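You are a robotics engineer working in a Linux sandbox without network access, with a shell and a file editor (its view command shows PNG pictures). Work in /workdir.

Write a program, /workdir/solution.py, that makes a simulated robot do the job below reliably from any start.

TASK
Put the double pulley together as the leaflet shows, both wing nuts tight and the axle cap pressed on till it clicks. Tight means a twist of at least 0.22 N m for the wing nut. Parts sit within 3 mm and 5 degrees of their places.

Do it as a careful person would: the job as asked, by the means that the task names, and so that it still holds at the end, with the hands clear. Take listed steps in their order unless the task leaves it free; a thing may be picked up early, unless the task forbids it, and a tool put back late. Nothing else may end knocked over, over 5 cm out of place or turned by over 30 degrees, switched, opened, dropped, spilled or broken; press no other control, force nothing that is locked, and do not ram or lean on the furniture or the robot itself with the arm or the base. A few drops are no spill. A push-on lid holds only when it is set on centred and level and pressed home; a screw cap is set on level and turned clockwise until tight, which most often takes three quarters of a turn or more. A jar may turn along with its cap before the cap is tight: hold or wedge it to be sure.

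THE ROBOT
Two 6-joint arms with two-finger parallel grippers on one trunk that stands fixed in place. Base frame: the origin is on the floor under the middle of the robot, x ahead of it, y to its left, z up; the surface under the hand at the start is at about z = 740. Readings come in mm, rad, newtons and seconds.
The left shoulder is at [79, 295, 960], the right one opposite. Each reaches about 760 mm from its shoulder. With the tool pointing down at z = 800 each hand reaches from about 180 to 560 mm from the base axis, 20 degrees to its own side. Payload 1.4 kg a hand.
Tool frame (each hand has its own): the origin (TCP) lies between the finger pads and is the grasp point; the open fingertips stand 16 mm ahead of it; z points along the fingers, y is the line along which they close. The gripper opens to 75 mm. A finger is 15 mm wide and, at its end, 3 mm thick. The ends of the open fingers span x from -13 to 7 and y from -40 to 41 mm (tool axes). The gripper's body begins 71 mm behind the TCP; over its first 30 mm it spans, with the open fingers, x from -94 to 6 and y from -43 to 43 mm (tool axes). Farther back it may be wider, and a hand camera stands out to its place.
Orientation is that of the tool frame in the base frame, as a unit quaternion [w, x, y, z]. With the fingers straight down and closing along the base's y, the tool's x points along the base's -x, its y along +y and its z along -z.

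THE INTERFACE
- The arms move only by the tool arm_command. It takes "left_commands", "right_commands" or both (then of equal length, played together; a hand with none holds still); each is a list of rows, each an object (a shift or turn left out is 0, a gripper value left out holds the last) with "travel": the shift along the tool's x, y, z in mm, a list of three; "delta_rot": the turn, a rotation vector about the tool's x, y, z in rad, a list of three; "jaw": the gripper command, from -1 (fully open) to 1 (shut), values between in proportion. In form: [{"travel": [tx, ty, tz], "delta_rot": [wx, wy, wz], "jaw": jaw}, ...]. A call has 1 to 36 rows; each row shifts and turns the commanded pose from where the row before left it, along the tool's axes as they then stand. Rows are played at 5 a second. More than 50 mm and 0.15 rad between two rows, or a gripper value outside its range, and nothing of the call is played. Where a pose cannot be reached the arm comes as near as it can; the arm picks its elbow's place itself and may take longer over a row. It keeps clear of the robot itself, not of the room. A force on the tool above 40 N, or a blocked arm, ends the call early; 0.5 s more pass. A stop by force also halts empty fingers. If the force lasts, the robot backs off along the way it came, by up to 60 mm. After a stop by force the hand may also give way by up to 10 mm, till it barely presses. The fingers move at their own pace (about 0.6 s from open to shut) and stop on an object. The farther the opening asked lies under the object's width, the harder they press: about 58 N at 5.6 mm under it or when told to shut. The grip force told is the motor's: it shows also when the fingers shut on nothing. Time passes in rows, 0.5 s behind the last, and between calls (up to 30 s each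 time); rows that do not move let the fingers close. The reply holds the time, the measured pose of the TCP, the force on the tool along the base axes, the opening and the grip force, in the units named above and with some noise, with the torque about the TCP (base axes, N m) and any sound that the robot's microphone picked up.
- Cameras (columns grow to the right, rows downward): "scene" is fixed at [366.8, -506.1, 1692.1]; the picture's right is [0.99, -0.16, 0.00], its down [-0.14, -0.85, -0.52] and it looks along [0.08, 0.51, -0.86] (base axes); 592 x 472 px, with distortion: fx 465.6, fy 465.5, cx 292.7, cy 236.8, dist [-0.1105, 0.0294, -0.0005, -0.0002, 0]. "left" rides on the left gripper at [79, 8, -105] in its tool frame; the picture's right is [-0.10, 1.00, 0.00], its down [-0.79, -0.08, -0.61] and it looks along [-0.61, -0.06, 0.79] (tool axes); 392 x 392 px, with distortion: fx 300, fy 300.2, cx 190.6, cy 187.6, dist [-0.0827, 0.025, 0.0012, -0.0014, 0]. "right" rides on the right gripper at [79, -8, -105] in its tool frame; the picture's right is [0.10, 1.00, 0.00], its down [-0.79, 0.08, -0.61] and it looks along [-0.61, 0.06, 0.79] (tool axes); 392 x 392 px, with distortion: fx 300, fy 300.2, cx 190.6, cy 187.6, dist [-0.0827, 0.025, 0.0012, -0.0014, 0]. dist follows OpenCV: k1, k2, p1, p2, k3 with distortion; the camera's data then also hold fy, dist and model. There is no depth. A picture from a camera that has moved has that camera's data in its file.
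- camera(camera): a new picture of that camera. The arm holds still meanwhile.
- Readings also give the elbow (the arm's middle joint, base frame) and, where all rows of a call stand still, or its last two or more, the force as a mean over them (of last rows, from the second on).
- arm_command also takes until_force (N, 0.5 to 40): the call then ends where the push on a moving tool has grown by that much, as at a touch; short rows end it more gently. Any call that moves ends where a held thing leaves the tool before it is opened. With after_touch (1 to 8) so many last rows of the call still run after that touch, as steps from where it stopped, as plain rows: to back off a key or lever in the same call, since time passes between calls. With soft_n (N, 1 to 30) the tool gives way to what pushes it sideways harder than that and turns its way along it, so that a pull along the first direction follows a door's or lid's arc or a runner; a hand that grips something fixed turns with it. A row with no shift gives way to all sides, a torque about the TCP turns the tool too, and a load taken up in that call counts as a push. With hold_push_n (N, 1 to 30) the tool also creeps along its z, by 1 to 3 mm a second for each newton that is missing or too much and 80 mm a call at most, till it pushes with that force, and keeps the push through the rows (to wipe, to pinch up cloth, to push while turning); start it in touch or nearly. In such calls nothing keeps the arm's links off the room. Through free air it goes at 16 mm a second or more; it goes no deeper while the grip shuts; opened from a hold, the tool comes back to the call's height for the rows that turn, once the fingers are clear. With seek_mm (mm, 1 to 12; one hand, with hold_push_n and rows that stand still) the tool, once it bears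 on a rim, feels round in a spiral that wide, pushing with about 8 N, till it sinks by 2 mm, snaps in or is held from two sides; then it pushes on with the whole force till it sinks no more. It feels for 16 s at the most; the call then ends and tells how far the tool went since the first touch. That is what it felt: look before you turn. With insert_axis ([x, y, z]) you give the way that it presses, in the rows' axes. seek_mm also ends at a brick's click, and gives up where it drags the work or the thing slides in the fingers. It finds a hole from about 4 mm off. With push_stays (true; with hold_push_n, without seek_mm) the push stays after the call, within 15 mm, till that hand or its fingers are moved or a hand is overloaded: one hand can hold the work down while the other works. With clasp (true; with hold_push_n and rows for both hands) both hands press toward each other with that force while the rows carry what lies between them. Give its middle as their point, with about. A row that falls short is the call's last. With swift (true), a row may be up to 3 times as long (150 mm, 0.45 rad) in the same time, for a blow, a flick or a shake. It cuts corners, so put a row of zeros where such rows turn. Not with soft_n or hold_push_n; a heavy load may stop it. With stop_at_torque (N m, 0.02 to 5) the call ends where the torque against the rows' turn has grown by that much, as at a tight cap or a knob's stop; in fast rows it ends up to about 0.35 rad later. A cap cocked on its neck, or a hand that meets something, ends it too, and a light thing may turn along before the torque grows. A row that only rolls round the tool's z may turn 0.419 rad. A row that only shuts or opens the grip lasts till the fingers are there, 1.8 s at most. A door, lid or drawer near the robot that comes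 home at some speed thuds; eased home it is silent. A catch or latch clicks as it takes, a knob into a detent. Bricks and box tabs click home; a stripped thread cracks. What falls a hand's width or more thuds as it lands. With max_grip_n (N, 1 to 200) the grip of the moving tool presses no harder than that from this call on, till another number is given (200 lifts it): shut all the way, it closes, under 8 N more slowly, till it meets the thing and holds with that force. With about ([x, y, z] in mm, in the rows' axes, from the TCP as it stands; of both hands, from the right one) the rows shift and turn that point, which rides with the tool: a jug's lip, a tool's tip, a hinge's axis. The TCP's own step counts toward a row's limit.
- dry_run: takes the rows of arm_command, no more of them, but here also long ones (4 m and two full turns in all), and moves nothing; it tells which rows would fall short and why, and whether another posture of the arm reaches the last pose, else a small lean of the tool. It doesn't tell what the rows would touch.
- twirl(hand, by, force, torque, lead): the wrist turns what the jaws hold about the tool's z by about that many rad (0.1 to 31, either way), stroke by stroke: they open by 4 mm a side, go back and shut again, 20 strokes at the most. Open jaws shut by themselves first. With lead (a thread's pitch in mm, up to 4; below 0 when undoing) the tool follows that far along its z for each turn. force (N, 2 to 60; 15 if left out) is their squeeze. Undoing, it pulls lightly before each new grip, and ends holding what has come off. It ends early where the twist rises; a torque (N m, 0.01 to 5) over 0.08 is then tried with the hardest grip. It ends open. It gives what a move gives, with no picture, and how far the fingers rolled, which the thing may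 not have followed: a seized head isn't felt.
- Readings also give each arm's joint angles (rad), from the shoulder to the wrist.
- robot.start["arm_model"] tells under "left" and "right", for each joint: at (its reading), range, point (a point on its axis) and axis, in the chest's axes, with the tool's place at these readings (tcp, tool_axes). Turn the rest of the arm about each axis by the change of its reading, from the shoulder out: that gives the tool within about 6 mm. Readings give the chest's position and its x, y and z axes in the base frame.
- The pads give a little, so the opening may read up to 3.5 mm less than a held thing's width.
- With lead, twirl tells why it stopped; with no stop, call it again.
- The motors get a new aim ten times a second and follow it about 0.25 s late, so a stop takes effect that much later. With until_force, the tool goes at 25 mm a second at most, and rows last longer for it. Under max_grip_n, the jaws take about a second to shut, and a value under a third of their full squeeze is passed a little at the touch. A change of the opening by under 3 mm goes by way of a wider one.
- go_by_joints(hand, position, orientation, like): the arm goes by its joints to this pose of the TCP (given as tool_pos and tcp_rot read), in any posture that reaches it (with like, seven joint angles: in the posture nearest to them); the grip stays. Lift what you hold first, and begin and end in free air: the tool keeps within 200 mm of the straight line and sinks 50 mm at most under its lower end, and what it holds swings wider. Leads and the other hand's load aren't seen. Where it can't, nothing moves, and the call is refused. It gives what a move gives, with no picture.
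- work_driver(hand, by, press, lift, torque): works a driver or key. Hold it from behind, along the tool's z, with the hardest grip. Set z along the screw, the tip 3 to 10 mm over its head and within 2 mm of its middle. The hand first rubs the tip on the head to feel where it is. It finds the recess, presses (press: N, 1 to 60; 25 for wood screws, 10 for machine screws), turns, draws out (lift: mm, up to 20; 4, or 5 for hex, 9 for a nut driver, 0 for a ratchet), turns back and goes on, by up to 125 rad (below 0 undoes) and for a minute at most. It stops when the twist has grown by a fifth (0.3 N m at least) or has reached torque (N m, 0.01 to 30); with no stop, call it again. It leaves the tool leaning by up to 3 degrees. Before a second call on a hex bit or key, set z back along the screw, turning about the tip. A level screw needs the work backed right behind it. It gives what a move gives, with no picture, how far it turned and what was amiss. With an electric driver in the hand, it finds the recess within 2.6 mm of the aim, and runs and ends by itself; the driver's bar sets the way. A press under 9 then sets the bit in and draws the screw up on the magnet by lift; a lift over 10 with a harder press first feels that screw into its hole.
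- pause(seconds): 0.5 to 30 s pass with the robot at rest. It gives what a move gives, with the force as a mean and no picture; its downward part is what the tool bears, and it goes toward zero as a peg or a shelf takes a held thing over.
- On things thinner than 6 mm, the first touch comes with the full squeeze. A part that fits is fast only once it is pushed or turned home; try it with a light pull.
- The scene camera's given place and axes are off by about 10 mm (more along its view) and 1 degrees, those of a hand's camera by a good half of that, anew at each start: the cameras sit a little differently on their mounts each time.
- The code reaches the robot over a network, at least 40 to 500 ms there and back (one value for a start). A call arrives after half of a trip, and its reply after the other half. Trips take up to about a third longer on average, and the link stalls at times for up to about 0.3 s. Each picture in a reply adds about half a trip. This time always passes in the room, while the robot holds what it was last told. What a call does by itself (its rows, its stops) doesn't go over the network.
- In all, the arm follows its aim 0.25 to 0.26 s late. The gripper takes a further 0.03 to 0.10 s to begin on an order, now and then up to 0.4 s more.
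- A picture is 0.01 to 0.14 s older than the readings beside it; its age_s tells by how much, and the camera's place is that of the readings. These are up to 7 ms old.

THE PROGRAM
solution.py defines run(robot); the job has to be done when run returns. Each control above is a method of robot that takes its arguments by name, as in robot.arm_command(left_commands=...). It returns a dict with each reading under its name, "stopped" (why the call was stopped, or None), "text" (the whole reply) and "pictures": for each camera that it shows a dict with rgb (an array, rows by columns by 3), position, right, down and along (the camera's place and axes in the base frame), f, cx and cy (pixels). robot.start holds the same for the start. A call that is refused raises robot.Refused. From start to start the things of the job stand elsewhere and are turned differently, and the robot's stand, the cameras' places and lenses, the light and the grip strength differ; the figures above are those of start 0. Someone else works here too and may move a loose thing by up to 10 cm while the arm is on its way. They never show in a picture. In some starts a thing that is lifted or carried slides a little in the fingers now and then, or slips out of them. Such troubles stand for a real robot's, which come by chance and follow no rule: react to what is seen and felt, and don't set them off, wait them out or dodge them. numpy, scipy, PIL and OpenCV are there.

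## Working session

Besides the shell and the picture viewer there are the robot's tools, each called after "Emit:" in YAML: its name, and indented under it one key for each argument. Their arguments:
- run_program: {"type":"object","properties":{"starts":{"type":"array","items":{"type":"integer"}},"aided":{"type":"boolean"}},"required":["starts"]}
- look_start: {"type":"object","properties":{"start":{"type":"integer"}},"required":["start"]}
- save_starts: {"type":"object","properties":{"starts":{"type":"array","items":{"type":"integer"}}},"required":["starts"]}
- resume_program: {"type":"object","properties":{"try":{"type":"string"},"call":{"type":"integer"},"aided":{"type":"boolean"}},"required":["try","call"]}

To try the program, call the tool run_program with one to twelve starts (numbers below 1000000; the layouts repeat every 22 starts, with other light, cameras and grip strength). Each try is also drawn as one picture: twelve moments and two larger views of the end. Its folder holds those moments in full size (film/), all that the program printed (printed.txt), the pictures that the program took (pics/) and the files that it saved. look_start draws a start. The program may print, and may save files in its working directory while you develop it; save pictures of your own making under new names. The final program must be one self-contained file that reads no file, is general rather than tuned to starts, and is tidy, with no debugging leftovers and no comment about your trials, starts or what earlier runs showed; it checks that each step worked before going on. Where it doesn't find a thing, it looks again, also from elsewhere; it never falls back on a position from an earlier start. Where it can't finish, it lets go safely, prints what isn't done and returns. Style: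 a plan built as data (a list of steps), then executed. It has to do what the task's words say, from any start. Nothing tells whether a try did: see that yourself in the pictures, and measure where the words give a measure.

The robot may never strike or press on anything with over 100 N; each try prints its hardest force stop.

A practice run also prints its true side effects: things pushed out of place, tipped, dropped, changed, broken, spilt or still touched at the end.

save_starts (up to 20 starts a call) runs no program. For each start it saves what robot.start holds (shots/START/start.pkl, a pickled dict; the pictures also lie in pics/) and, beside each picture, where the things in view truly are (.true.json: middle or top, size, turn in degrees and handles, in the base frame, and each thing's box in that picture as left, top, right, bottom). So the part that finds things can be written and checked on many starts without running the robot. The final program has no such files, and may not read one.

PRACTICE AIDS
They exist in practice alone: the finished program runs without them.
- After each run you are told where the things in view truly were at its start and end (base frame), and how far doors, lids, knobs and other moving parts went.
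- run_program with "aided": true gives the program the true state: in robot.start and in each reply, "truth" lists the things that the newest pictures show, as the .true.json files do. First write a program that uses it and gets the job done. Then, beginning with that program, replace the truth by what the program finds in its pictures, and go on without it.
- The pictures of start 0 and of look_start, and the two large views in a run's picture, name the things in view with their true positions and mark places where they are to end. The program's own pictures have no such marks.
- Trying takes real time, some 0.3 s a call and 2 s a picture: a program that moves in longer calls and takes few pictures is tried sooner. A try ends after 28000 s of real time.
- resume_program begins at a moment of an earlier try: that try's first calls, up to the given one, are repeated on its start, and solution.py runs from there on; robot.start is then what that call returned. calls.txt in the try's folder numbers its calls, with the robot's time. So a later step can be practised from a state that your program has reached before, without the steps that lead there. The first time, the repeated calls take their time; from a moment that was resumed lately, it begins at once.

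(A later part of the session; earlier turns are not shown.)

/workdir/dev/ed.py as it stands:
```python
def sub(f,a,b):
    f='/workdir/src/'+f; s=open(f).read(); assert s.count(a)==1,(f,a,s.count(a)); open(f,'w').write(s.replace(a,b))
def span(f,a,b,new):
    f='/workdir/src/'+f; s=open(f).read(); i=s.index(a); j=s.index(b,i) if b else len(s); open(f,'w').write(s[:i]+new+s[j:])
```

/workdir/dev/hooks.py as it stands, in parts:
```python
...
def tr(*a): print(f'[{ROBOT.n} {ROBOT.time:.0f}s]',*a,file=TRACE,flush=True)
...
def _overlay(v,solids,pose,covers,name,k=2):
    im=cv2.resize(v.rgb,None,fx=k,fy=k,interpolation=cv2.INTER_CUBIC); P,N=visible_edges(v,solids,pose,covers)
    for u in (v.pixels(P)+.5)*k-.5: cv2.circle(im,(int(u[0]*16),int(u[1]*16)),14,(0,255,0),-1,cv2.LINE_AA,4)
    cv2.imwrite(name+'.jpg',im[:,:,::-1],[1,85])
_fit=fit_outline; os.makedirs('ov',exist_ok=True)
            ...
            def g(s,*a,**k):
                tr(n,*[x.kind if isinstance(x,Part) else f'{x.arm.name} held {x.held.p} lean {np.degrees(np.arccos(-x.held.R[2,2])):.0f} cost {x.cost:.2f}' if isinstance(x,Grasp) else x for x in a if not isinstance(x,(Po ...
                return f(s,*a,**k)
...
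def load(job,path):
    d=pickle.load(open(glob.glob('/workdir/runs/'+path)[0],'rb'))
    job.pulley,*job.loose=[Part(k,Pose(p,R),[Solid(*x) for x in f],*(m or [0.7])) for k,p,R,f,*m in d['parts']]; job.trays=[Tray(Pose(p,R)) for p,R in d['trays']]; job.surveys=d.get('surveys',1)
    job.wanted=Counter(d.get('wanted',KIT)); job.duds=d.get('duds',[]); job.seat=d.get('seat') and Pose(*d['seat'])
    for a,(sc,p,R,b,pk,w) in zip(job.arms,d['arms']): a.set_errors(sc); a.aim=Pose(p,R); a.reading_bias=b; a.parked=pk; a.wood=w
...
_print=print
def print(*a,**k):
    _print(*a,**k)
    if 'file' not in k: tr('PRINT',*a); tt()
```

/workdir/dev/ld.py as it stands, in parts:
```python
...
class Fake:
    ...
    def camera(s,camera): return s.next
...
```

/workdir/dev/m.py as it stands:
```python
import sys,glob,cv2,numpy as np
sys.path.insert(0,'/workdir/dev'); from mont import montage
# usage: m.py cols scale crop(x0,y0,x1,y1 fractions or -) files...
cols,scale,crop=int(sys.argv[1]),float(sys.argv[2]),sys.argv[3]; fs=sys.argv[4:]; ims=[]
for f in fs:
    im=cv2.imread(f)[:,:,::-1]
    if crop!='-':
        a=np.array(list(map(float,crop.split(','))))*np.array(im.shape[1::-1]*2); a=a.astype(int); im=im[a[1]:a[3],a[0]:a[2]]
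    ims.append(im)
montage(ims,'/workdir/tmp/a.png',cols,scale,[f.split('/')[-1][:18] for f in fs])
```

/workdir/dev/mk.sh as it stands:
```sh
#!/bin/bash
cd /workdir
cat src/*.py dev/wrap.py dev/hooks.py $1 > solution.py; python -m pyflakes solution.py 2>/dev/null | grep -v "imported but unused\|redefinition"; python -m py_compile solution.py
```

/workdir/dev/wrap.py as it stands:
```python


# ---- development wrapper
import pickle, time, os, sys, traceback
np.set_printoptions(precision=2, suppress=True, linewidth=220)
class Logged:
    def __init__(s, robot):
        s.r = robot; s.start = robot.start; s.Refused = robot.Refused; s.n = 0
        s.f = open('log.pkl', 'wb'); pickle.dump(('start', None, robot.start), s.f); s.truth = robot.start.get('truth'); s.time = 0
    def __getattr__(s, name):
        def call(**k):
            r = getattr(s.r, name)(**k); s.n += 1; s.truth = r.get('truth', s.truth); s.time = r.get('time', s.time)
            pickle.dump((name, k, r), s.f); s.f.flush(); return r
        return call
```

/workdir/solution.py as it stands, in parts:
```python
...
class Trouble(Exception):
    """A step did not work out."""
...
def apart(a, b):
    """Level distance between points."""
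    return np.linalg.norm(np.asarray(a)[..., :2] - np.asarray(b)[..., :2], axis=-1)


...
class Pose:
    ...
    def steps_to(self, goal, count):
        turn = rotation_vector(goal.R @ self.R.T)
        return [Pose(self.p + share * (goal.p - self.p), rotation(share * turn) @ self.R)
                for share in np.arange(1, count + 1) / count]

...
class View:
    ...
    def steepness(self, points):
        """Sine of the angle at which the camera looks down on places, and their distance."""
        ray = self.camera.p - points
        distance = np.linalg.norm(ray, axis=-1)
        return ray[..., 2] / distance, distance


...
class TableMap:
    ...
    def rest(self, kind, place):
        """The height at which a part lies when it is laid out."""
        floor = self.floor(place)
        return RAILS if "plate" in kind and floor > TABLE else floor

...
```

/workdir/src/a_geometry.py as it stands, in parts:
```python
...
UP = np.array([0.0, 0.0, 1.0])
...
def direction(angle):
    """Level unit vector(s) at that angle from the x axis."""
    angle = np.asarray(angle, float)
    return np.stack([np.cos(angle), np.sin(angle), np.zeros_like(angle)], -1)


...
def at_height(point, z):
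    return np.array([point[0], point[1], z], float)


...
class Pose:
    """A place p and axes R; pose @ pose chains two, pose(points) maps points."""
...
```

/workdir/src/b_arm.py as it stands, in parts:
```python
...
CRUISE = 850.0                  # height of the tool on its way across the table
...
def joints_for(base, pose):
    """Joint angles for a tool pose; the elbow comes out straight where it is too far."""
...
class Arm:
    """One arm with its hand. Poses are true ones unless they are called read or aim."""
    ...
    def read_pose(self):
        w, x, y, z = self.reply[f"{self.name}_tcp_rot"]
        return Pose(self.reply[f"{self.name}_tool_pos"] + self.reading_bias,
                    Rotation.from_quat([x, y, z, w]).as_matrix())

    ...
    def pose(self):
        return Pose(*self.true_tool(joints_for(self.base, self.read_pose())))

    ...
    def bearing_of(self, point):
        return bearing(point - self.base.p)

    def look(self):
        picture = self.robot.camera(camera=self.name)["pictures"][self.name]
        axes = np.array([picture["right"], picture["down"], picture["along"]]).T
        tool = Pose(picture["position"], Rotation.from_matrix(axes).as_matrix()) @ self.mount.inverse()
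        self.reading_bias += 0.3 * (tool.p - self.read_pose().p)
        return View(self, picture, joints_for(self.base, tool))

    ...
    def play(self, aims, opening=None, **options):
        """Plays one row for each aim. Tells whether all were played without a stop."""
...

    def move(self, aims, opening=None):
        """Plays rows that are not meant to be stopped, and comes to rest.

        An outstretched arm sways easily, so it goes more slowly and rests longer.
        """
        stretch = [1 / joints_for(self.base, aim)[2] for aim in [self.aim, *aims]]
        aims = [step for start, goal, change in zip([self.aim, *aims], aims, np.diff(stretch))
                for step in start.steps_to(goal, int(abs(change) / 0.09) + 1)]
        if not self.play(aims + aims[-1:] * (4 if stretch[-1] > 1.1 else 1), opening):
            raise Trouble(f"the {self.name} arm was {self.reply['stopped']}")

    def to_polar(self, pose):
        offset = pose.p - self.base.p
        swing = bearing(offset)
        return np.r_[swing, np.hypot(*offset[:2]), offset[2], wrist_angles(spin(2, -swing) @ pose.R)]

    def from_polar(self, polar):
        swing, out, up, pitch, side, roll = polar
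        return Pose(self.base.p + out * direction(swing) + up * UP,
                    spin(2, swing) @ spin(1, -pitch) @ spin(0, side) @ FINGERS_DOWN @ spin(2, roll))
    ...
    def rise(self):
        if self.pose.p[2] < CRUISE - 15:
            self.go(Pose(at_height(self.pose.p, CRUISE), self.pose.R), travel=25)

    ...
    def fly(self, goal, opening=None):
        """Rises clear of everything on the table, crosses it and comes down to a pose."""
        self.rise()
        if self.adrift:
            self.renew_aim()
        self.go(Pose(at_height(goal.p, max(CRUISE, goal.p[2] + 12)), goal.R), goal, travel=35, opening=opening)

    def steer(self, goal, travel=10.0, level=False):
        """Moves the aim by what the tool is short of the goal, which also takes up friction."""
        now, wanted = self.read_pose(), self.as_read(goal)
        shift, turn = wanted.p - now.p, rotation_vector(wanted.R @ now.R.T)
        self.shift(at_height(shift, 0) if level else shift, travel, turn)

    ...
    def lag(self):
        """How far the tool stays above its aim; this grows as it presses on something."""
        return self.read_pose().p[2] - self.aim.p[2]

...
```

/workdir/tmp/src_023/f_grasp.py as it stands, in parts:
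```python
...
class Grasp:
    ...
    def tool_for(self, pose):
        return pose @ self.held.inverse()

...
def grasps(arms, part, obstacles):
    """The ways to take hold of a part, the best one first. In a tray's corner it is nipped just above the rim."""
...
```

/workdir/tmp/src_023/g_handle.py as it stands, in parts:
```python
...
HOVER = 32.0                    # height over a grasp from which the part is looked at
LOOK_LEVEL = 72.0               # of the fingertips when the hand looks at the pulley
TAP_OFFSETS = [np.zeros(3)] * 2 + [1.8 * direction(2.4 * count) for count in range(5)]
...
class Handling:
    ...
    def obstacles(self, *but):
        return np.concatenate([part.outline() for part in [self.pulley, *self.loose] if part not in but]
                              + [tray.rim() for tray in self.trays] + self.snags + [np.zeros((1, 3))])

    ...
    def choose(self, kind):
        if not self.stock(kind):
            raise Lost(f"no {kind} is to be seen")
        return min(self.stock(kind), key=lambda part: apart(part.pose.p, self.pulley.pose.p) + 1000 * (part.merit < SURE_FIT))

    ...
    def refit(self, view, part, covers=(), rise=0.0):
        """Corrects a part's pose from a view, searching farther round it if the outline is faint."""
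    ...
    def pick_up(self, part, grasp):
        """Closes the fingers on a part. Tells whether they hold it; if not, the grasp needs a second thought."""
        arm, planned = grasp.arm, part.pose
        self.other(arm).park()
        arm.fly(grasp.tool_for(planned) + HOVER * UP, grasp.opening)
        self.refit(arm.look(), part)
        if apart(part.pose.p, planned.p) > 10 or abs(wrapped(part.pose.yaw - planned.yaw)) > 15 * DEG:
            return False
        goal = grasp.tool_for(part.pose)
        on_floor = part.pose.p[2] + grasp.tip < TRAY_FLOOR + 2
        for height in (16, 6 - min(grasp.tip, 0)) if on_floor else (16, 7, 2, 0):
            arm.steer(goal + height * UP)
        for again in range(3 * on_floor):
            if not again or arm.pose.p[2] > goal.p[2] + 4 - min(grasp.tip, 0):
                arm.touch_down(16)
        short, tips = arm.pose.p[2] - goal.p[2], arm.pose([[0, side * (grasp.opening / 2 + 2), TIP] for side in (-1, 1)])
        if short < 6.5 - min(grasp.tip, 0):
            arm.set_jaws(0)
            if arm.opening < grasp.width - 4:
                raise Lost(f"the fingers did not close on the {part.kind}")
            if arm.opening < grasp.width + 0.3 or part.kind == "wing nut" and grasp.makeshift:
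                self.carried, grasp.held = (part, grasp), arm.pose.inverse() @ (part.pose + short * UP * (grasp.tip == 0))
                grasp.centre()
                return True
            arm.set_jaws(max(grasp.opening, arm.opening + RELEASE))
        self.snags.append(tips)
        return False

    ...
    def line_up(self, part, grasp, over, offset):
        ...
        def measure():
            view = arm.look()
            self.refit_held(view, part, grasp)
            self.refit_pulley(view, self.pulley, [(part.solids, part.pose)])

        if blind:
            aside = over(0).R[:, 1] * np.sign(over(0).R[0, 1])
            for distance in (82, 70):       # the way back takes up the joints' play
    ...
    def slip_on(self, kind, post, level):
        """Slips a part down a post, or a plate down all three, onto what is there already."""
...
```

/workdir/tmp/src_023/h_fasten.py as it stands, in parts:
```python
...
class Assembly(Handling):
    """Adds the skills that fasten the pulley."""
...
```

Emit:
resume_program:
  try: "023_start44"
  call: 383

```text
start 44: the program ran to its end; ended at 698 s after 29 calls; force stops 0; side effects: none; picture: runs/028_start44/film.png
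truly, at the start (base frame, mm): pulley frame middle [412.0, 30.0, 766.0], turned -177.0 degrees; pulley wheel middle [523.0, -76.0, 750.0], turned 42.0 degrees; cheek plate middle [552.0, 434.0, 760.0], turned -102.0 degrees; eye plate middle [450.0, 457.0, 760.0], turned -102.0 degrees; brass spacer middle [403.0, -255.0, 751.0], turned 84.0 degrees; brass spacer middle [536.0, 76.0, 747.0], turned -2.0 degrees; pulley wheel middle [436.0, -58.0, 750.0], turned -102.0 degrees; brass spacer middle [727.0, -213.0, 747.0], turned 64.0 degrees; brass spacer middle [429.0, -331.0, 747.0], turned -45.0 degrees; wing nut middle [522.0, 9.0, 750.0], turned -27.0 degrees; wing nut middle [420.0, -130.0, 754.0], turned -161.0 degrees; axle cap middle [585.0, 237.0, 747.0], turned -179.0 degrees; plate tray middle [503.0, 441.0, 749.0], turned -102.0 degrees; wheel tray middle [518.0, -147.0, 747.0], turned -90.0 degrees
truly, at the end (base frame, mm): pulley frame middle [299.0, 1.0, 766.0], turned -89.0 degrees; pulley wheel middle [492.0, -56.0, 750.0], turned 49.0 degrees; cheek plate middle [552.0, 434.0, 760.0], turned -102.0 degrees; eye plate middle [299.0, -7.0, 760.0], turned 91.0 degrees; brass spacer middle [727.0, -213.0, 747.0], turned 64.0 degrees; brass spacer middle [300.0, -50.0, 769.0], turned -43.0 degrees; wing nut middle [522.0, 9.0, 750.0], turned -27.0 degrees; wing nut middle [402.0, -125.0, 754.0], turned -154.0 degrees; axle cap middle [585.0, 237.0, 747.0], turned -179.0 degrees; wheel tray middle [502.0, -132.0, 747.0], turned -84.0 degrees; plate tray middle [503.0, 441.0, 749.0], turned -102.0 degrees; double pulley leaflet middle [827.0, 93.0, 873.0], turned -80.0 degrees
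hover 618.2 err [-1.  1. 32.] lag [-1.  1. -0.] dq [ 0. -0.  0.] 0.532
steer 619.9 err [ 1.  0. 34.] lag [-0.  1.  2.] dq [ 0.   -0.01  0.  ] 0.508
16 621.6 err [ 3.  0. 20.] lag [3. 2. 6.] dq [ 0.   -0.01 -0.  ] 0.51
9 623.4 err [-4. -1. -1.] lag [-1.  1. -4.] dq [ 0.03 -0.06  0.03] 0.476
the right arm was stopped in row 25 (right hand): the arm was blocked; the commanded pose is now the measured one
trouble 632.8 err [-168.  -24.   77.] lag [0. 0. 0.] dq [ 0. -0. -0.] 1.855
hover 642.4 err [ 1.  0. 35.] lag [1. 0. 3.] dq [ 0.01 -0.04  0.02] 0.497
steer 644.0 err [-2. -1. 28.] lag [-1. -1. -1.] dq [ 0.01 -0.01  0.  ] 0.543
16 645.8 err [ 3.  0. 22.] lag [ 3. -0.  5.] dq [ 0.02 -0.06  0.03] 0.468
9 647.6 err [ 1.  0. 18.] lag [ 4. -0. 13.] dq [-0.03  0.02 -0.02] 0.586
the right arm was stopped in row 23 (right hand): the arm was blocked; the commanded pose is now the measured one
trouble 656.3 err [-170.  -25.   76.] lag [0. 0. 0.] dq [ 0. -0.  0.] 1.855
hover 666.2 err [-3. -1. 25.] lag [-3. -1. -7.] dq [ 0.01 -0.01  0.01] 0.529
steer 667.8 err [ 1. -0. 35.] lag [-2. -1. -4.] dq [-0.    0.02 -0.01] 0.541
16 669.5 err [-1.  0.  9.] lag [ -4.  -1. -10.] dq [ 0.05 -0.08  0.05] 0.414
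9 671.8 err [ 6.  1. 31.] lag [ 3. -0. 10.] dq [-0.02  0.02 -0.02] 0.595
back 679.8 err [-163.  -22.   83.] lag [-15.  -2. -11.] dq [-0.01  0.04  0.  ] 1.84
park 685.0 err [-466. -276.  166.] lag [1. 1. 1.] dq [-0. -0.  0.] 1.761
the spacer is out of reach
```

```bash
cd /workdir && cat > dev/b3.py <<'E'
import re,glob,sys,numpy as np
for f in sorted(glob.glob('runs/%s_start*/trace.txt'%sys.argv[1])):
    o=f.split('/')[1]
    for s in 'lr':
        Z=[float(m.group(1).split()[2]) for l in open(f) if f' {s} survey ' in l for m in [re.search(r'lag \[(.*?)\]',l)]]
        o+=f'  {s} sd {np.std(Z):.1f} max {np.abs(Z).max():.0f}'
    print(o,'blocked',sum('was blocked' in l and 'PRINT' not in l for l in open(f)))
E
python dev/b3.py 023; python dev/b3.py 019; cat > dev/x13.py <<'E'
def run(robot):
    global ROBOT
    ROBOT=robot=Logged(robot); job=Assembly(robot); load(job,'023_start44/ck_383.pkl')
    part=job.choose('spacer'); g=grasps(job.arms,part,job.obstacles(part))[0]; a=g.arm
    goal=g.tool_for(part.pose)
    def j(t): tr(t,'%.2f'%a.reply['time'],'lag',(a.read_pose().p-a.aim.p).round(0),'dq',(1000*(np.array(a.reply['right_joint angles'])[[1,3,4]]-joints_for(a.base,a.aim)[1:4])).round(),a.reply['right_joint angles'][3])
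    def watch(t,n=14):
        j(t)
        for _ in range(n):
            a.reply=robot.camera(camera='right'); j('   ')
    out=direction(a.bearing_of(goal.p))
    try:
        a.fly(goal+HOVER*UP,34); watch('hover',3)
        a.steer(goal+16*UP); watch('16')
        a.rise()
        a.fly(Pose(at_height(goal.p-150*out,CRUISE),goal.R))
    except Trouble as t: _print(t)
    watch('back')
E
dev/mk.sh dev/x13.py
```

```text
023_start44  l sd 2.3 max 8  r sd 2.2 max 5 blocked 4
023_start45  l sd 2.4 max 6  r sd 2.3 max 5 blocked 0
023_start47  l sd 2.1 max 4  r sd 2.1 max 4 blocked 0
023_start49  l sd 2.1 max 5  r sd 2.0 max 4 blocked 0
023_start50  l sd 2.5 max 5  r sd 1.7 max 4 blocked 0
023_start52  l sd 2.3 max 4  r sd 2.7 max 7 blocked 0
023_start54  l sd 2.3 max 6  r sd 1.9 max 4 blocked 0
023_start55  l sd 2.2 max 5  r sd 2.2 max 7 blocked 0
023_start56  l sd 2.6 max 5  r sd 2.0 max 5 blocked 0
023_start57  l sd 2.7 max 6  r sd 2.2 max 5 blocked 0
023_start58  l sd 2.3 max 6  r sd 1.7 max 3 blocked 0
023_start61  l sd 2.4 max 5  r sd 2.1 max 5 blocked 0
019_start0  l sd 2.4 max 6  r sd 2.5 max 9 blocked 0
019_start15  l sd 2.0 max 6  r sd 6.3 max 20 blocked 0
019_start16  l sd 2.3 max 5  r sd 2.0 max 5 blocked 0
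019_start18  l sd 2.8 max 8  r sd 2.1 max 5 blocked 10
019_start19  l sd 2.4 max 4  r sd 2.2 max 5 blocked 0
019_start2  l sd 1.7 max 4  r sd 2.1 max 6 blocked 0
019_start20  l sd 2.2 max 6  r sd 2.4 max 6 blocked 0
019_start21  l sd 2.7 max 5  r sd 2.2 max 4 blocked 0
019_start26  l sd 2.0 max 5  r sd 3.9 max 14 blocked 0
019_start34  l sd 2.3 max 6  r sd 2.3 max 7 blocked 0
019_start7  l sd 2.0 max 4  r sd 2.2 max 6 blocked 0
019_start9  l sd 2.6 max 5  r sd 2.8 max 6 blocked 0
```

Emit:
resume_program:
  try: "023_start44"
  call: 383

```text
start 44: the program crashed; ended at 618 s after 4 calls; force stops 0; side effects: none; picture: runs/029_start44/film.png
truly, at the start (base frame, mm): pulley frame middle [412.0, 30.0, 766.0], turned -177.0 degrees; pulley wheel middle [523.0, -76.0, 750.0], turned 42.0 degrees; cheek plate middle [552.0, 434.0, 760.0], turned -102.0 degrees; eye plate middle [450.0, 457.0, 760.0], turned -102.0 degrees; brass spacer middle [403.0, -255.0, 751.0], turned 84.0 degrees; brass spacer middle [536.0, 76.0, 747.0], turned -2.0 degrees; pulley wheel middle [436.0, -58.0, 750.0], turned -102.0 degrees; brass spacer middle [727.0, -213.0, 747.0], turned 64.0 degrees; brass spacer middle [429.0, -331.0, 747.0], turned -45.0 degrees; wing nut middle [522.0, 9.0, 750.0], turned -27.0 degrees; wing nut middle [420.0, -130.0, 754.0], turned -161.0 degrees; axle cap middle [585.0, 237.0, 747.0], turned -179.0 degrees; plate tray middle [503.0, 441.0, 749.0], turned -102.0 degrees; wheel tray middle [518.0, -147.0, 747.0], turned -90.0 degrees
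truly, at the end (base frame, mm): pulley frame middle [299.0, 1.0, 766.0], turned -89.0 degrees; pulley wheel middle [493.0, -56.0, 750.0], turned 50.0 degrees; cheek plate middle [552.0, 434.0, 760.0], turned -102.0 degrees; eye plate middle [299.0, -7.0, 760.0], turned 91.0 degrees; brass spacer middle [727.0, -213.0, 747.0], turned 64.0 degrees; brass spacer middle [300.0, -50.0, 769.0], turned -43.0 degrees; wing nut middle [522.0, 9.0, 750.0], turned -27.0 degrees; wing nut middle [403.0, -126.0, 754.0], turned -153.0 degrees; axle cap middle [585.0, 237.0, 747.0], turned -179.0 degrees; wheel tray middle [504.0, -132.0, 747.0], turned -83.0 degrees; plate tray middle [503.0, 441.0, 749.0], turned -102.0 degrees; double pulley leaflet middle [827.0, 93.0, 873.0], turned -80.0 degrees
Traceback (most recent call last):
  File "solution.py", line 1806, in run
    a.fly(goal+HOVER*UP,34); watch('hover',3)
                             ~~~~~^^^^^^^^^^^
  File "solution.py", line 1803, in watch
    a.reply=robot.camera(camera='right'); j('   ')
                                          ~^^^^^^^
  File "solution.py", line 1799, in j
    def j(t): tr(t,'%.2f'%a.reply['time'],'lag',(a.read_pose().p-a.aim.p).round(0),'dq',(1000*(np.array(a.reply['right_joint angles'])[[1,3,4]]-joints_for(a.base,a.aim)[1:4])).round(),a.reply['right_joint angles'][3])
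                          ~~~~~~~^^^^^^^^
KeyError: 'time'
```

```bash
cd /workdir && sed -E 's/ +/ /g' runs/029_start44/trace.txt | cut -c1-120
```

```text
[1 608s] r rise 4 [295.2 -51.49 846.97] h-3.7 lag [-1.62 -0.9 -2.82] F [-0.6 -0.7 0.5] Mz -0.01 w 27.7 
[3 618s] r fly 45 [ 716.68 -212.5 789.38] h-2.4 lag [-1.55 1.24 2.28] F [-2.9 -0.6 0.7] Mz 0.04 w 33.6 
[3 618s] hover 618.10 lag [-2. 1. 2.] dq [-9. 9. 2.] 0.545
```

```bash
cd /workdir && python - <<'E'
import re
s=open('dev/x13.py').read()
s=s.replace("a.reply=robot.camera(camera='right'); j('   ')","p=robot.camera(camera='right')['pictures']['right']; tr('   cam',np.round(p['position'],1),'pitch %.1f'%np.degrees(np.arcsin(p['along'][2])))")
open('dev/x13.py','w').write(s)
E
dev/mk.sh dev/x13.py
```

```text
(no output)
```

Emit:
resume_program:
  try: "023_start44"
  call: 383

```text
start 44: the program ran to its end; ended at 618 s after 16 calls; force stops 0; side effects: none; picture: runs/030_start44/film.png
truly, at the start (base frame, mm): pulley frame middle [412.0, 30.0, 766.0], turned -177.0 degrees; pulley wheel middle [523.0, -76.0, 750.0], turned 42.0 degrees; cheek plate middle [552.0, 434.0, 760.0], turned -102.0 degrees; eye plate middle [450.0, 457.0, 760.0], turned -102.0 degrees; brass spacer middle [403.0, -255.0, 751.0], turned 84.0 degrees; brass spacer middle [536.0, 76.0, 747.0], turned -2.0 degrees; pulley wheel middle [436.0, -58.0, 750.0], turned -102.0 degrees; brass spacer middle [727.0, -213.0, 747.0], turned 64.0 degrees; brass spacer middle [429.0, -331.0, 747.0], turned -45.0 degrees; wing nut middle [522.0, 9.0, 750.0], turned -27.0 degrees; wing nut middle [420.0, -130.0, 754.0], turned -161.0 degrees; axle cap middle [585.0, 237.0, 747.0], turned -179.0 degrees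; plate tray middle [503.0, 441.0, 749.0], turned -102.0 degrees; wheel tray middle [518.0, -147.0, 747.0], turned -90.0 degrees
truly, at the end (base frame, mm): pulley frame middle [299.0, 1.0, 766.0], turned -89.0 degrees; pulley wheel middle [493.0, -56.0, 750.0], turned 50.0 degrees; cheek plate middle [552.0, 434.0, 760.0], turned -102.0 degrees; eye plate middle [299.0, -7.0, 760.0], turned 91.0 degrees; brass spacer middle [727.0, -213.0, 747.0], turned 64.0 degrees; brass spacer middle [300.0, -50.0, 769.0], turned -43.0 degrees; wing nut middle [522.0, 9.0, 750.0], turned -27.0 degrees; wing nut middle [403.0, -126.0, 754.0], turned -153.0 degrees; axle cap middle [585.0, 237.0, 747.0], turned -179.0 degrees; wheel tray middle [504.0, -132.0, 747.0], turned -83.0 degrees; plate tray middle [503.0, 441.0, 749.0], turned -102.0 degrees; double pulley leaflet middle [827.0, 93.0, 873.0], turned -80.0 degrees
the right arm was stopped in row 36 (right hand): the arm was blocked; the commanded pose is now the measured one
```

```bash
cd /workdir && sed -E 's/ +/ /g' runs/030_start44/trace.txt | cut -c1-120; head -40 runs/030_start44/calls.txt | cut -c1-60 | tail -22
```

```text
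[1 608s] r rise 4 [295.69 -51.18 847.45] h-3.7 lag [-1.12 -0.6 -2.32] F [-0.5 -0.6 0.4] Mz -0.01 w 27.7 
[2 616s] r fly 45 [ 729.98 -209.39 858.19] h-2.5 lag [0. 0. 0.] F [-4.1 0.3 -0.3] Mz 0.0 w 33.6 stopped in row 36 (right
[2 616s] back 616.10 lag [0. 0. 0.] dq [ 13. -24. 12.] 0.464
[3 616s] cam [ 607.2 -212.6 841.5] pitch -2.0
[4 616s] cam [ 607.7 -211.9 842.2] pitch -1.9
[5 616s] cam [ 608.5 -211.8 843.9] pitch -1.7
[6 616s] cam [ 608.5 -211.8 843.9] pitch -1.7
[7 616s] cam [ 608.5 -211.8 843.9] pitch -1.7
[8 616s] cam [ 608.4 -211.8 843.9] pitch -1.7
[9 616s] cam [ 608.4 -211.8 843.9] pitch -1.7
[10 616s] cam [ 608.4 -211.8 843.9] pitch -1.7
[11 616s] cam [ 608.4 -211.8 843.9] pitch -1.7
[12 616s] cam [ 608.4 -211.8 843.9] pitch -1.7
[13 616s] cam [ 608.4 -211.8 843.8] pitch -1.7
[14 616s] cam [ 608.4 -211.8 843.8] pitch -1.7
[15 616s] cam [ 608.4 -211.8 843.8] pitch -1.7
[16 616s] cam [ 608.4 -211.8 843.8] pitch -1.7
19 24.4 s camera
20 26.3 s arm_command
21 26.4 s camera
22 30.4 s arm_command
23 30.5 s camera
24 32.8 s arm_command
25 32.9 s camera
26 34.7 s arm_command
27 34.8 s camera
28 36.9 s arm_command
29 37.0 s camera
30 39.4 s arm_command
31 39.5 s camera
32 41.9 s arm_command
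33 42.0 s camera
34 44.9 s arm_command
35 45.0 s camera
36 47.6 s arm_command
37 47.7 s camera
38 49.8 s arm_command
39 49.9 s camera
40 53.1 s arm_command
```

```bash
cd /workdir && sed -E 's/ +/ /g' runs/028_start44/trace.txt | cut -c1-140 | tail -8; python - <<'E'
import pickle
s=pickle.load(open('/workdir/runs/023_start44/log.pkl','rb'))[2]
for j in s['arm_model']['right']['joints'] if 'joints' in s['arm_model']['right'] else [s['arm_model']['right']]: print(j)
E
ls runs/028_start44/ov
```

```text
[22 672s] r steer 8 [ 723.83 -212.84 785.64] h-2.5 lag [ 2.7 -0.03 10.34] F [-4.3 -1.2 0.6] Mz 0.0 w 33.6 
[23 675s] r rise 11 [ 727.04 -212.79 860.72] h-2.5 lag [ 3.64 0.11 10.37] F [ 0.9 -0.2 0.8] Mz -0.03 w 33.6 
[24 680s] r fly 23 [ 555.19 -235.29 837.85] h-2.6 lag [-14.89 -2.14 -11.48] F [-1.1 0.6 -0.4] Mz -0.01 w 33.6 
[25 685s] r fly 23 [ 251.79 -489.56 921.4 ] h-45.2 lag [0.78 1.25 1.32] F [-0.6 0.1 -0.2] Mz -0.03 w 74.5 
[25 685s] pick_up spacer right held [ 7.84 0. 14.35] lean 51 cost 3.80
[28 698s] r fly 52 [ 720.08 -214.69 800.84] h-2.5 lag [ 2.25 -0.86 13.38] F [-3.6 -0.6 0.2] Mz 0.04 w 34.4 
[29 698s] fit spacer [ 724.46 -212.56 740. ] 0.0 d [0.07 1.5 0. ] 0.0 s=0.31 
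[29 698s] fit spacer [ 737.51 -212.42 740. ] 0.0 d [-0.31 -0.14 0. ] 0.0 s=0.57 WIDE
{'at': [-0.39863, 0.10193, 0.0, 1.80048, 1.22976, 1.59034, -0.39148], 'range': [[-2.58309, 3.01942], [-1.53589, 2.05949], [0.0, 0.0], [0.03491, 3.05433], [-1.53589, 1.53589], [0.03491, 3.10669], [-2.05949, 2.05949]], 'point': [[60.0, -300.0, -40.9], [78.4, -307.7, 0.0], [78.4, -307.7, 0.0], [103.2, -318.2, 262.6], [334.7, -415.7, 239.6], [371.7, -431.3, 166.0], [335.3, -416.7, 130.3]], 'axis': [[0.0, 0.0, 1.0], [0.3881, 0.9216, 0.0], [0.0, 0.0, 0.0], [0.3881, 0.9216, 0.0], [0.3881, 0.9216, 0.0], [-0.9216, 0.3881, -0.0093], [0.001, -0.0217, -0.9998]], 'slides': [False, False, False, False, False, False, False], 'tcp': [291.5, -419.2, -0.7], 'tool_axes': [[-1.0, 0.0072, -0.0011], [0.0072, 0.9997, -0.0217], [0.001, -0.0217, -0.9998]]}
0029_spacer.jpg
```

View /workdir/runs/028_start44/ov/0029_spacer.jpg

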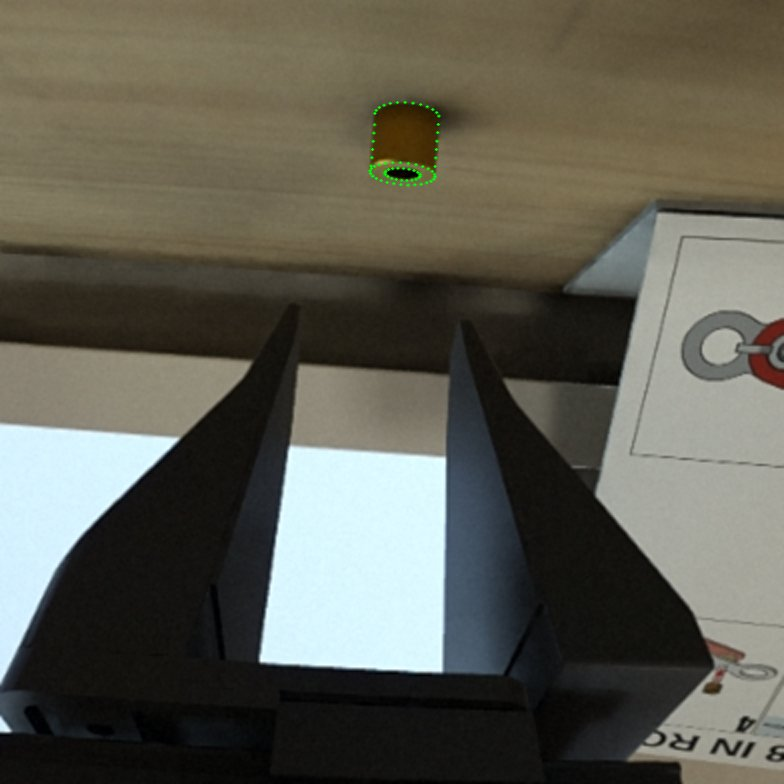

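```bash
cd /workdir && cat > /tmp/e.py <<'E'
exec(open('dev/ed.py').read())
span('b_arm.py','''    def move(self, aims, opening=None):''','''    def to_polar''','''    def move(self, aims, opening=None):
        """Plays rows that are not meant to be stopped, and comes to rest.

        An outstretched arm sways, so it goes more slowly and rests longer; where
        it is stopped for lagging though nothing pushes on it, it goes on.
        """
        for _ in range(3):
            stretch = [1 / joints_for(self.base, aim)[2] for aim in [self.aim, *aims]]
            aims = [step for start, goal, change in zip([self.aim, *aims], aims, np.diff(stretch))
                    for step in start.steps_to(goal, int(abs(change) / 0.09) + 1)]
            if self.play(aims + aims[-1:] * (4 if stretch[-1] > 1.1 else 1), opening):
                return
            if "blocked" not in self.reply["stopped"] or np.linalg.norm(self.force) > 8:
                break
            aims = aims[np.argmin([np.linalg.norm(aim.p - self.aim.p) for aim in aims]):]
            aims = self.aim.steps_to(aims[0], 3) + aims[1:]
        raise Trouble(f"the {self.name} arm was {self.reply['stopped']}")

''')
sub('g_handle.py','''        self.refit(arm.look(), part)
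        if apart(part''','''        view = arm.look()
        self.refit(view, part)
        ahead, steep = direction(view.tool.heading), view.steepness(planned.p)[0]
        if steep < GRAZING:
            part.pose += ahead * (ahead @ (planned.p - part.pose.p)) * (1 - (steep / GRAZING) ** 3)
        if apart(part''')
sub('g_handle.py','''LOOK_LEVEL =''','''GRAZING = 0.6                   # sine of the slope under which a view tells less and less of distance
LOOK_LEVEL =''')
E
python /tmp/e.py && cat > dev/x13.py <<'E'
def run(robot):
    global ROBOT
    ROBOT=robot=Logged(robot); job=Assembly(robot); load(job,'023_start44/ck_383.pkl')
    try: job.slip_on("spacer",1,22)
    except Trouble as t: _print(t)
E
dev/mk.sh dev/x13.py; grep -c GRAZING solution.py
```

```text
3
```

Emit:
resume_program:
  try: "023_start44"
  call: 383

```text
start 44: the program ran to its end; ended at 628 s after 8 calls; force stops 0; side effects: none; picture: runs/031_start44/film.png
truly, at the start (base frame, mm): pulley frame middle [412.0, 30.0, 766.0], turned -177.0 degrees; pulley wheel middle [523.0, -76.0, 750.0], turned 42.0 degrees; cheek plate middle [552.0, 434.0, 760.0], turned -102.0 degrees; eye plate middle [450.0, 457.0, 760.0], turned -102.0 degrees; brass spacer middle [403.0, -255.0, 751.0], turned 84.0 degrees; brass spacer middle [536.0, 76.0, 747.0], turned -2.0 degrees; pulley wheel middle [436.0, -58.0, 750.0], turned -102.0 degrees; brass spacer middle [727.0, -213.0, 747.0], turned 64.0 degrees; brass spacer middle [429.0, -331.0, 747.0], turned -45.0 degrees; wing nut middle [522.0, 9.0, 750.0], turned -27.0 degrees; wing nut middle [420.0, -130.0, 754.0], turned -161.0 degrees; axle cap middle [585.0, 237.0, 747.0], turned -179.0 degrees; plate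 tray middle [503.0, 441.0, 749.0], turned -102.0 degrees; wheel tray middle [518.0, -147.0, 747.0], turned -90.0 degrees
truly, at the end (base frame, mm): pulley frame middle [299.0, 1.0, 766.0], turned -89.0 degrees; pulley wheel middle [493.0, -56.0, 750.0], turned 50.0 degrees; cheek plate middle [552.0, 434.0, 760.0], turned -102.0 degrees; eye plate middle [299.0, -7.0, 760.0], turned 91.0 degrees; brass spacer middle [727.0, -213.0, 747.0], turned 64.0 degrees; brass spacer middle [300.0, -50.0, 769.0], turned -43.0 degrees; wing nut middle [522.0, 9.0, 750.0], turned -27.0 degrees; wing nut middle [403.0, -126.0, 754.0], turned -153.0 degrees; axle cap middle [585.0, 237.0, 747.0], turned -179.0 degrees; wheel tray middle [504.0, -132.0, 747.0], turned -83.0 degrees; plate tray middle [503.0, 441.0, 749.0], turned -102.0 degrees; double pulley leaflet middle [827.0, 93.0, 873.0], turned -80.0 degrees
the fingers did not close on the spacer
```

```bash
cd /workdir && sed -E 's/ +/ /g' runs/031_start44/trace.txt | cut -c1-140 | head -40
```

```text
[0 0s] pick_up spacer right held [ 7.84 0. 14.35] lean 51 cost 3.80
[1 608s] r rise 4 [295.28 -51.27 847.35] h-3.7 lag [-1.52 -0.7 -2.42] F [-0.5 -0.6 0.4] Mz -0.01 w 27.7 
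[2 616s] r fly 45 [ 731.18 -208.59 863.91] h-2.4 lag [0. 0. 0.] F [-1.5 0.6 -0.5] Mz 0.01 w 33.6 stopped in row 36 (right hand): the arm was
[3 620s] r fly 18 [ 711.46 -213.75 777.85] h-2.4 lag [-7.25 -0.06 -8.82] F [-3.2 -0.3 0.6] Mz 0.0 w 33.6 
[4 620s] fit spacer [ 729.89 -213.14 740. ] 0.0 d [5.49 0.92 0. ] 0.0 s=0.34 
[4 620s] fit spacer [ 732.09 -214.19 740. ] 0.0 d [0.3 0.04 0. ] 0.0 s=0.49 WIDE
[5 623s] r steer 8 [ 722.38 -214.07 775.72] h-2.8 lag [-3.77 -0.61 -4.57] F [-2.8 0. 1.3] Mz -0.04 w 33.6 
[6 625s] r steer 6 [ 716.32 -214.53 753.24] h-2.7 lag [ -6.97 -1.53 -12.24] F [-2.7 -0.6 0.4] Mz 0.02 w 33.6 
[7 626s] r touch_down 6 [ 718.78 -214.27 753.07] h-2.7 lag [-4.37 -1.23 -8.54] F [-0.2 0.7 1. ] Mz 0.0 w 33.6 
[8 628s] r pick_up 5 [ 718.97 -214.27 752.97] h-2.7 lag [-4.17 -1.23 -8.64] F [1.3 0.4 0. ] Mz 0.01 w 0.0 
```

```bash
cd /workdir && cat > dev/x13.py <<'E'
def run(robot):
    global ROBOT
    ROBOT=robot=Logged(robot); job=Assembly(robot); load(job,'023_start44/ck_383.pkl')
    a=job.arms[1]; part=job.choose('spacer'); p0=part.pose
    def see(t):
        v=a.look(); cv2.imwrite(f'see_{t}.png',v.rgb[:,:,::-1]); _overlay(v,part.solids,p0,(),f'see_{t}_ov')
        best=max((_fit([v],part.solids,p0+[dx,0,dz],3,0,0)+(dx,dz) for dx in range(-12,22,3) for dz in range(-8,9,2)),key=lambda f:f[1])
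        _print(t,'tool',a.pose.p,'lean %.1f'%np.degrees(np.arccos(-a.pose.R[2,2])),'free fit',best[0].p,'%.2f'%best[1],'F',a.force,'lag',a.lag())
    _td=Arm.touch_down
    def td(s,m):
        see('before'); r=_td(s,m); see('after'); r=_td(s,m); see('after2'); return r
    Arm.touch_down=td
    try: job.slip_on("spacer",1,22)
    except Trouble as t: _print(t)
    see('end')
E
dev/mk.sh dev/x13.py
```

```text
(no output)
```

Emit:
resume_program:
  try: "023_start44"
  call: 383

```text
start 44: the program ran to its end; ended at 646 s after 23 calls; force stops 1, the hardest at 40 N; side effects: none; picture: runs/032_start44/film.png
truly, at the start (base frame, mm): pulley frame middle [412.0, 30.0, 766.0], turned -177.0 degrees; pulley wheel middle [523.0, -76.0, 750.0], turned 42.0 degrees; cheek plate middle [552.0, 434.0, 760.0], turned -102.0 degrees; eye plate middle [450.0, 457.0, 760.0], turned -102.0 degrees; brass spacer middle [403.0, -255.0, 751.0], turned 84.0 degrees; brass spacer middle [536.0, 76.0, 747.0], turned -2.0 degrees; pulley wheel middle [436.0, -58.0, 750.0], turned -102.0 degrees; brass spacer middle [727.0, -213.0, 747.0], turned 64.0 degrees; brass spacer middle [429.0, -331.0, 747.0], turned -45.0 degrees; wing nut middle [522.0, 9.0, 750.0], turned -27.0 degrees; wing nut middle [420.0, -130.0, 754.0], turned -161.0 degrees; axle cap middle [585.0, 237.0, 747.0], turned -179.0 degrees; plate tray middle [503.0, 441.0, 749.0], turned -102.0 degrees; wheel tray middle [518.0, -147.0, 747.0], turned -90.0 degrees
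truly, at the end (base frame, mm): pulley frame middle [299.0, 1.0, 766.0], turned -89.0 degrees; pulley wheel middle [487.0, -56.0, 750.0], turned 49.0 degrees; cheek plate middle [552.0, 434.0, 760.0], turned -102.0 degrees; eye plate middle [299.0, -7.0, 760.0], turned 91.0 degrees; brass spacer middle [300.0, -50.0, 769.0], turned -43.0 degrees; wing nut middle [522.0, 9.0, 750.0], turned -27.0 degrees; wing nut middle [396.0, -125.0, 754.0], turned -154.0 degrees; axle cap middle [585.0, 237.0, 747.0], turned -179.0 degrees; wheel tray middle [497.0, -133.0, 747.0], turned -84.0 degrees; plate tray middle [503.0, 441.0, 749.0], turned -102.0 degrees; double pulley leaflet middle [827.0, 93.0, 873.0], turned -80.0 degrees
before tool [ 724.21 -213.17  771.05] lean 52.1 free fit [ 730.03 -211.19  742.  ] 0.37 F [-3.  -0.7  0. ] lag -2.8522913281690307
after tool [ 728.74 -212.07  776.11] lean 53.6 free fit [ 743.88 -210.23  738.  ] 0.44 F [-0.7 -0.1  0.1] lag 5.851834736065484
after2 tool [ 729.5  -212.27  767.65] lean 53.6 free fit [ 748.   -210.93  738.  ] 0.44 F [0.4 0.9 0.2] lag 9.406323046300372
before tool [ 729.51 -212.32  767.58] lean 53.6 free fit [ 747.4 -210.9  738. ] 0.43 F [0.4 0.9 0.2] lag 9.336622304906541
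after tool [ 728.38 -212.87  750.87] lean 53.4 free fit [ 719.05 -215.84  746.  ] 0.33 F [0.9 0.2 0. ] lag 8.691288374250007
after2 tool [ 730.91 -212.44  750.98] lean 53.9 free fit [ 730.4  -214.06  746.  ] 0.31 F [1.9 0.6 4.3] lag 12.667859255637609
the right arm was stopped in row 4 (right hand): the force on the tool passed its limit at 40 N (the readings are from after the stop); the commanded pose is now the measured one
end tool [ 735.14 -213.01  770.25] lean 56.1 free fit [ 744.79 -211.12  746.  ] 0.23 F [-1.   0.4  0.7] lag -1.032951834700043
```

```bash
cd /workdir && python dev/m.py 2>&1 | head -3; python - <<'E'
import cv2,numpy as np
I=[cv2.imread(f'/workdir/runs/032_start44/see_{t}_ov.jpg')[150:550,200:620] for t in ('before','after','after2','end')]
cv2.imwrite('/workdir/tmp/a.png',np.vstack([np.hstack(I[:2]),np.hstack(I[2:])]))
E
```

```text
Traceback (most recent call last):
  File "/workdir/dev/m.py", line 4, in <module>
    cols,scale,crop=int(sys.argv[1]),float(sys.argv[2]),sys.argv[3]; fs=sys.argv[4:]; ims=[]
```

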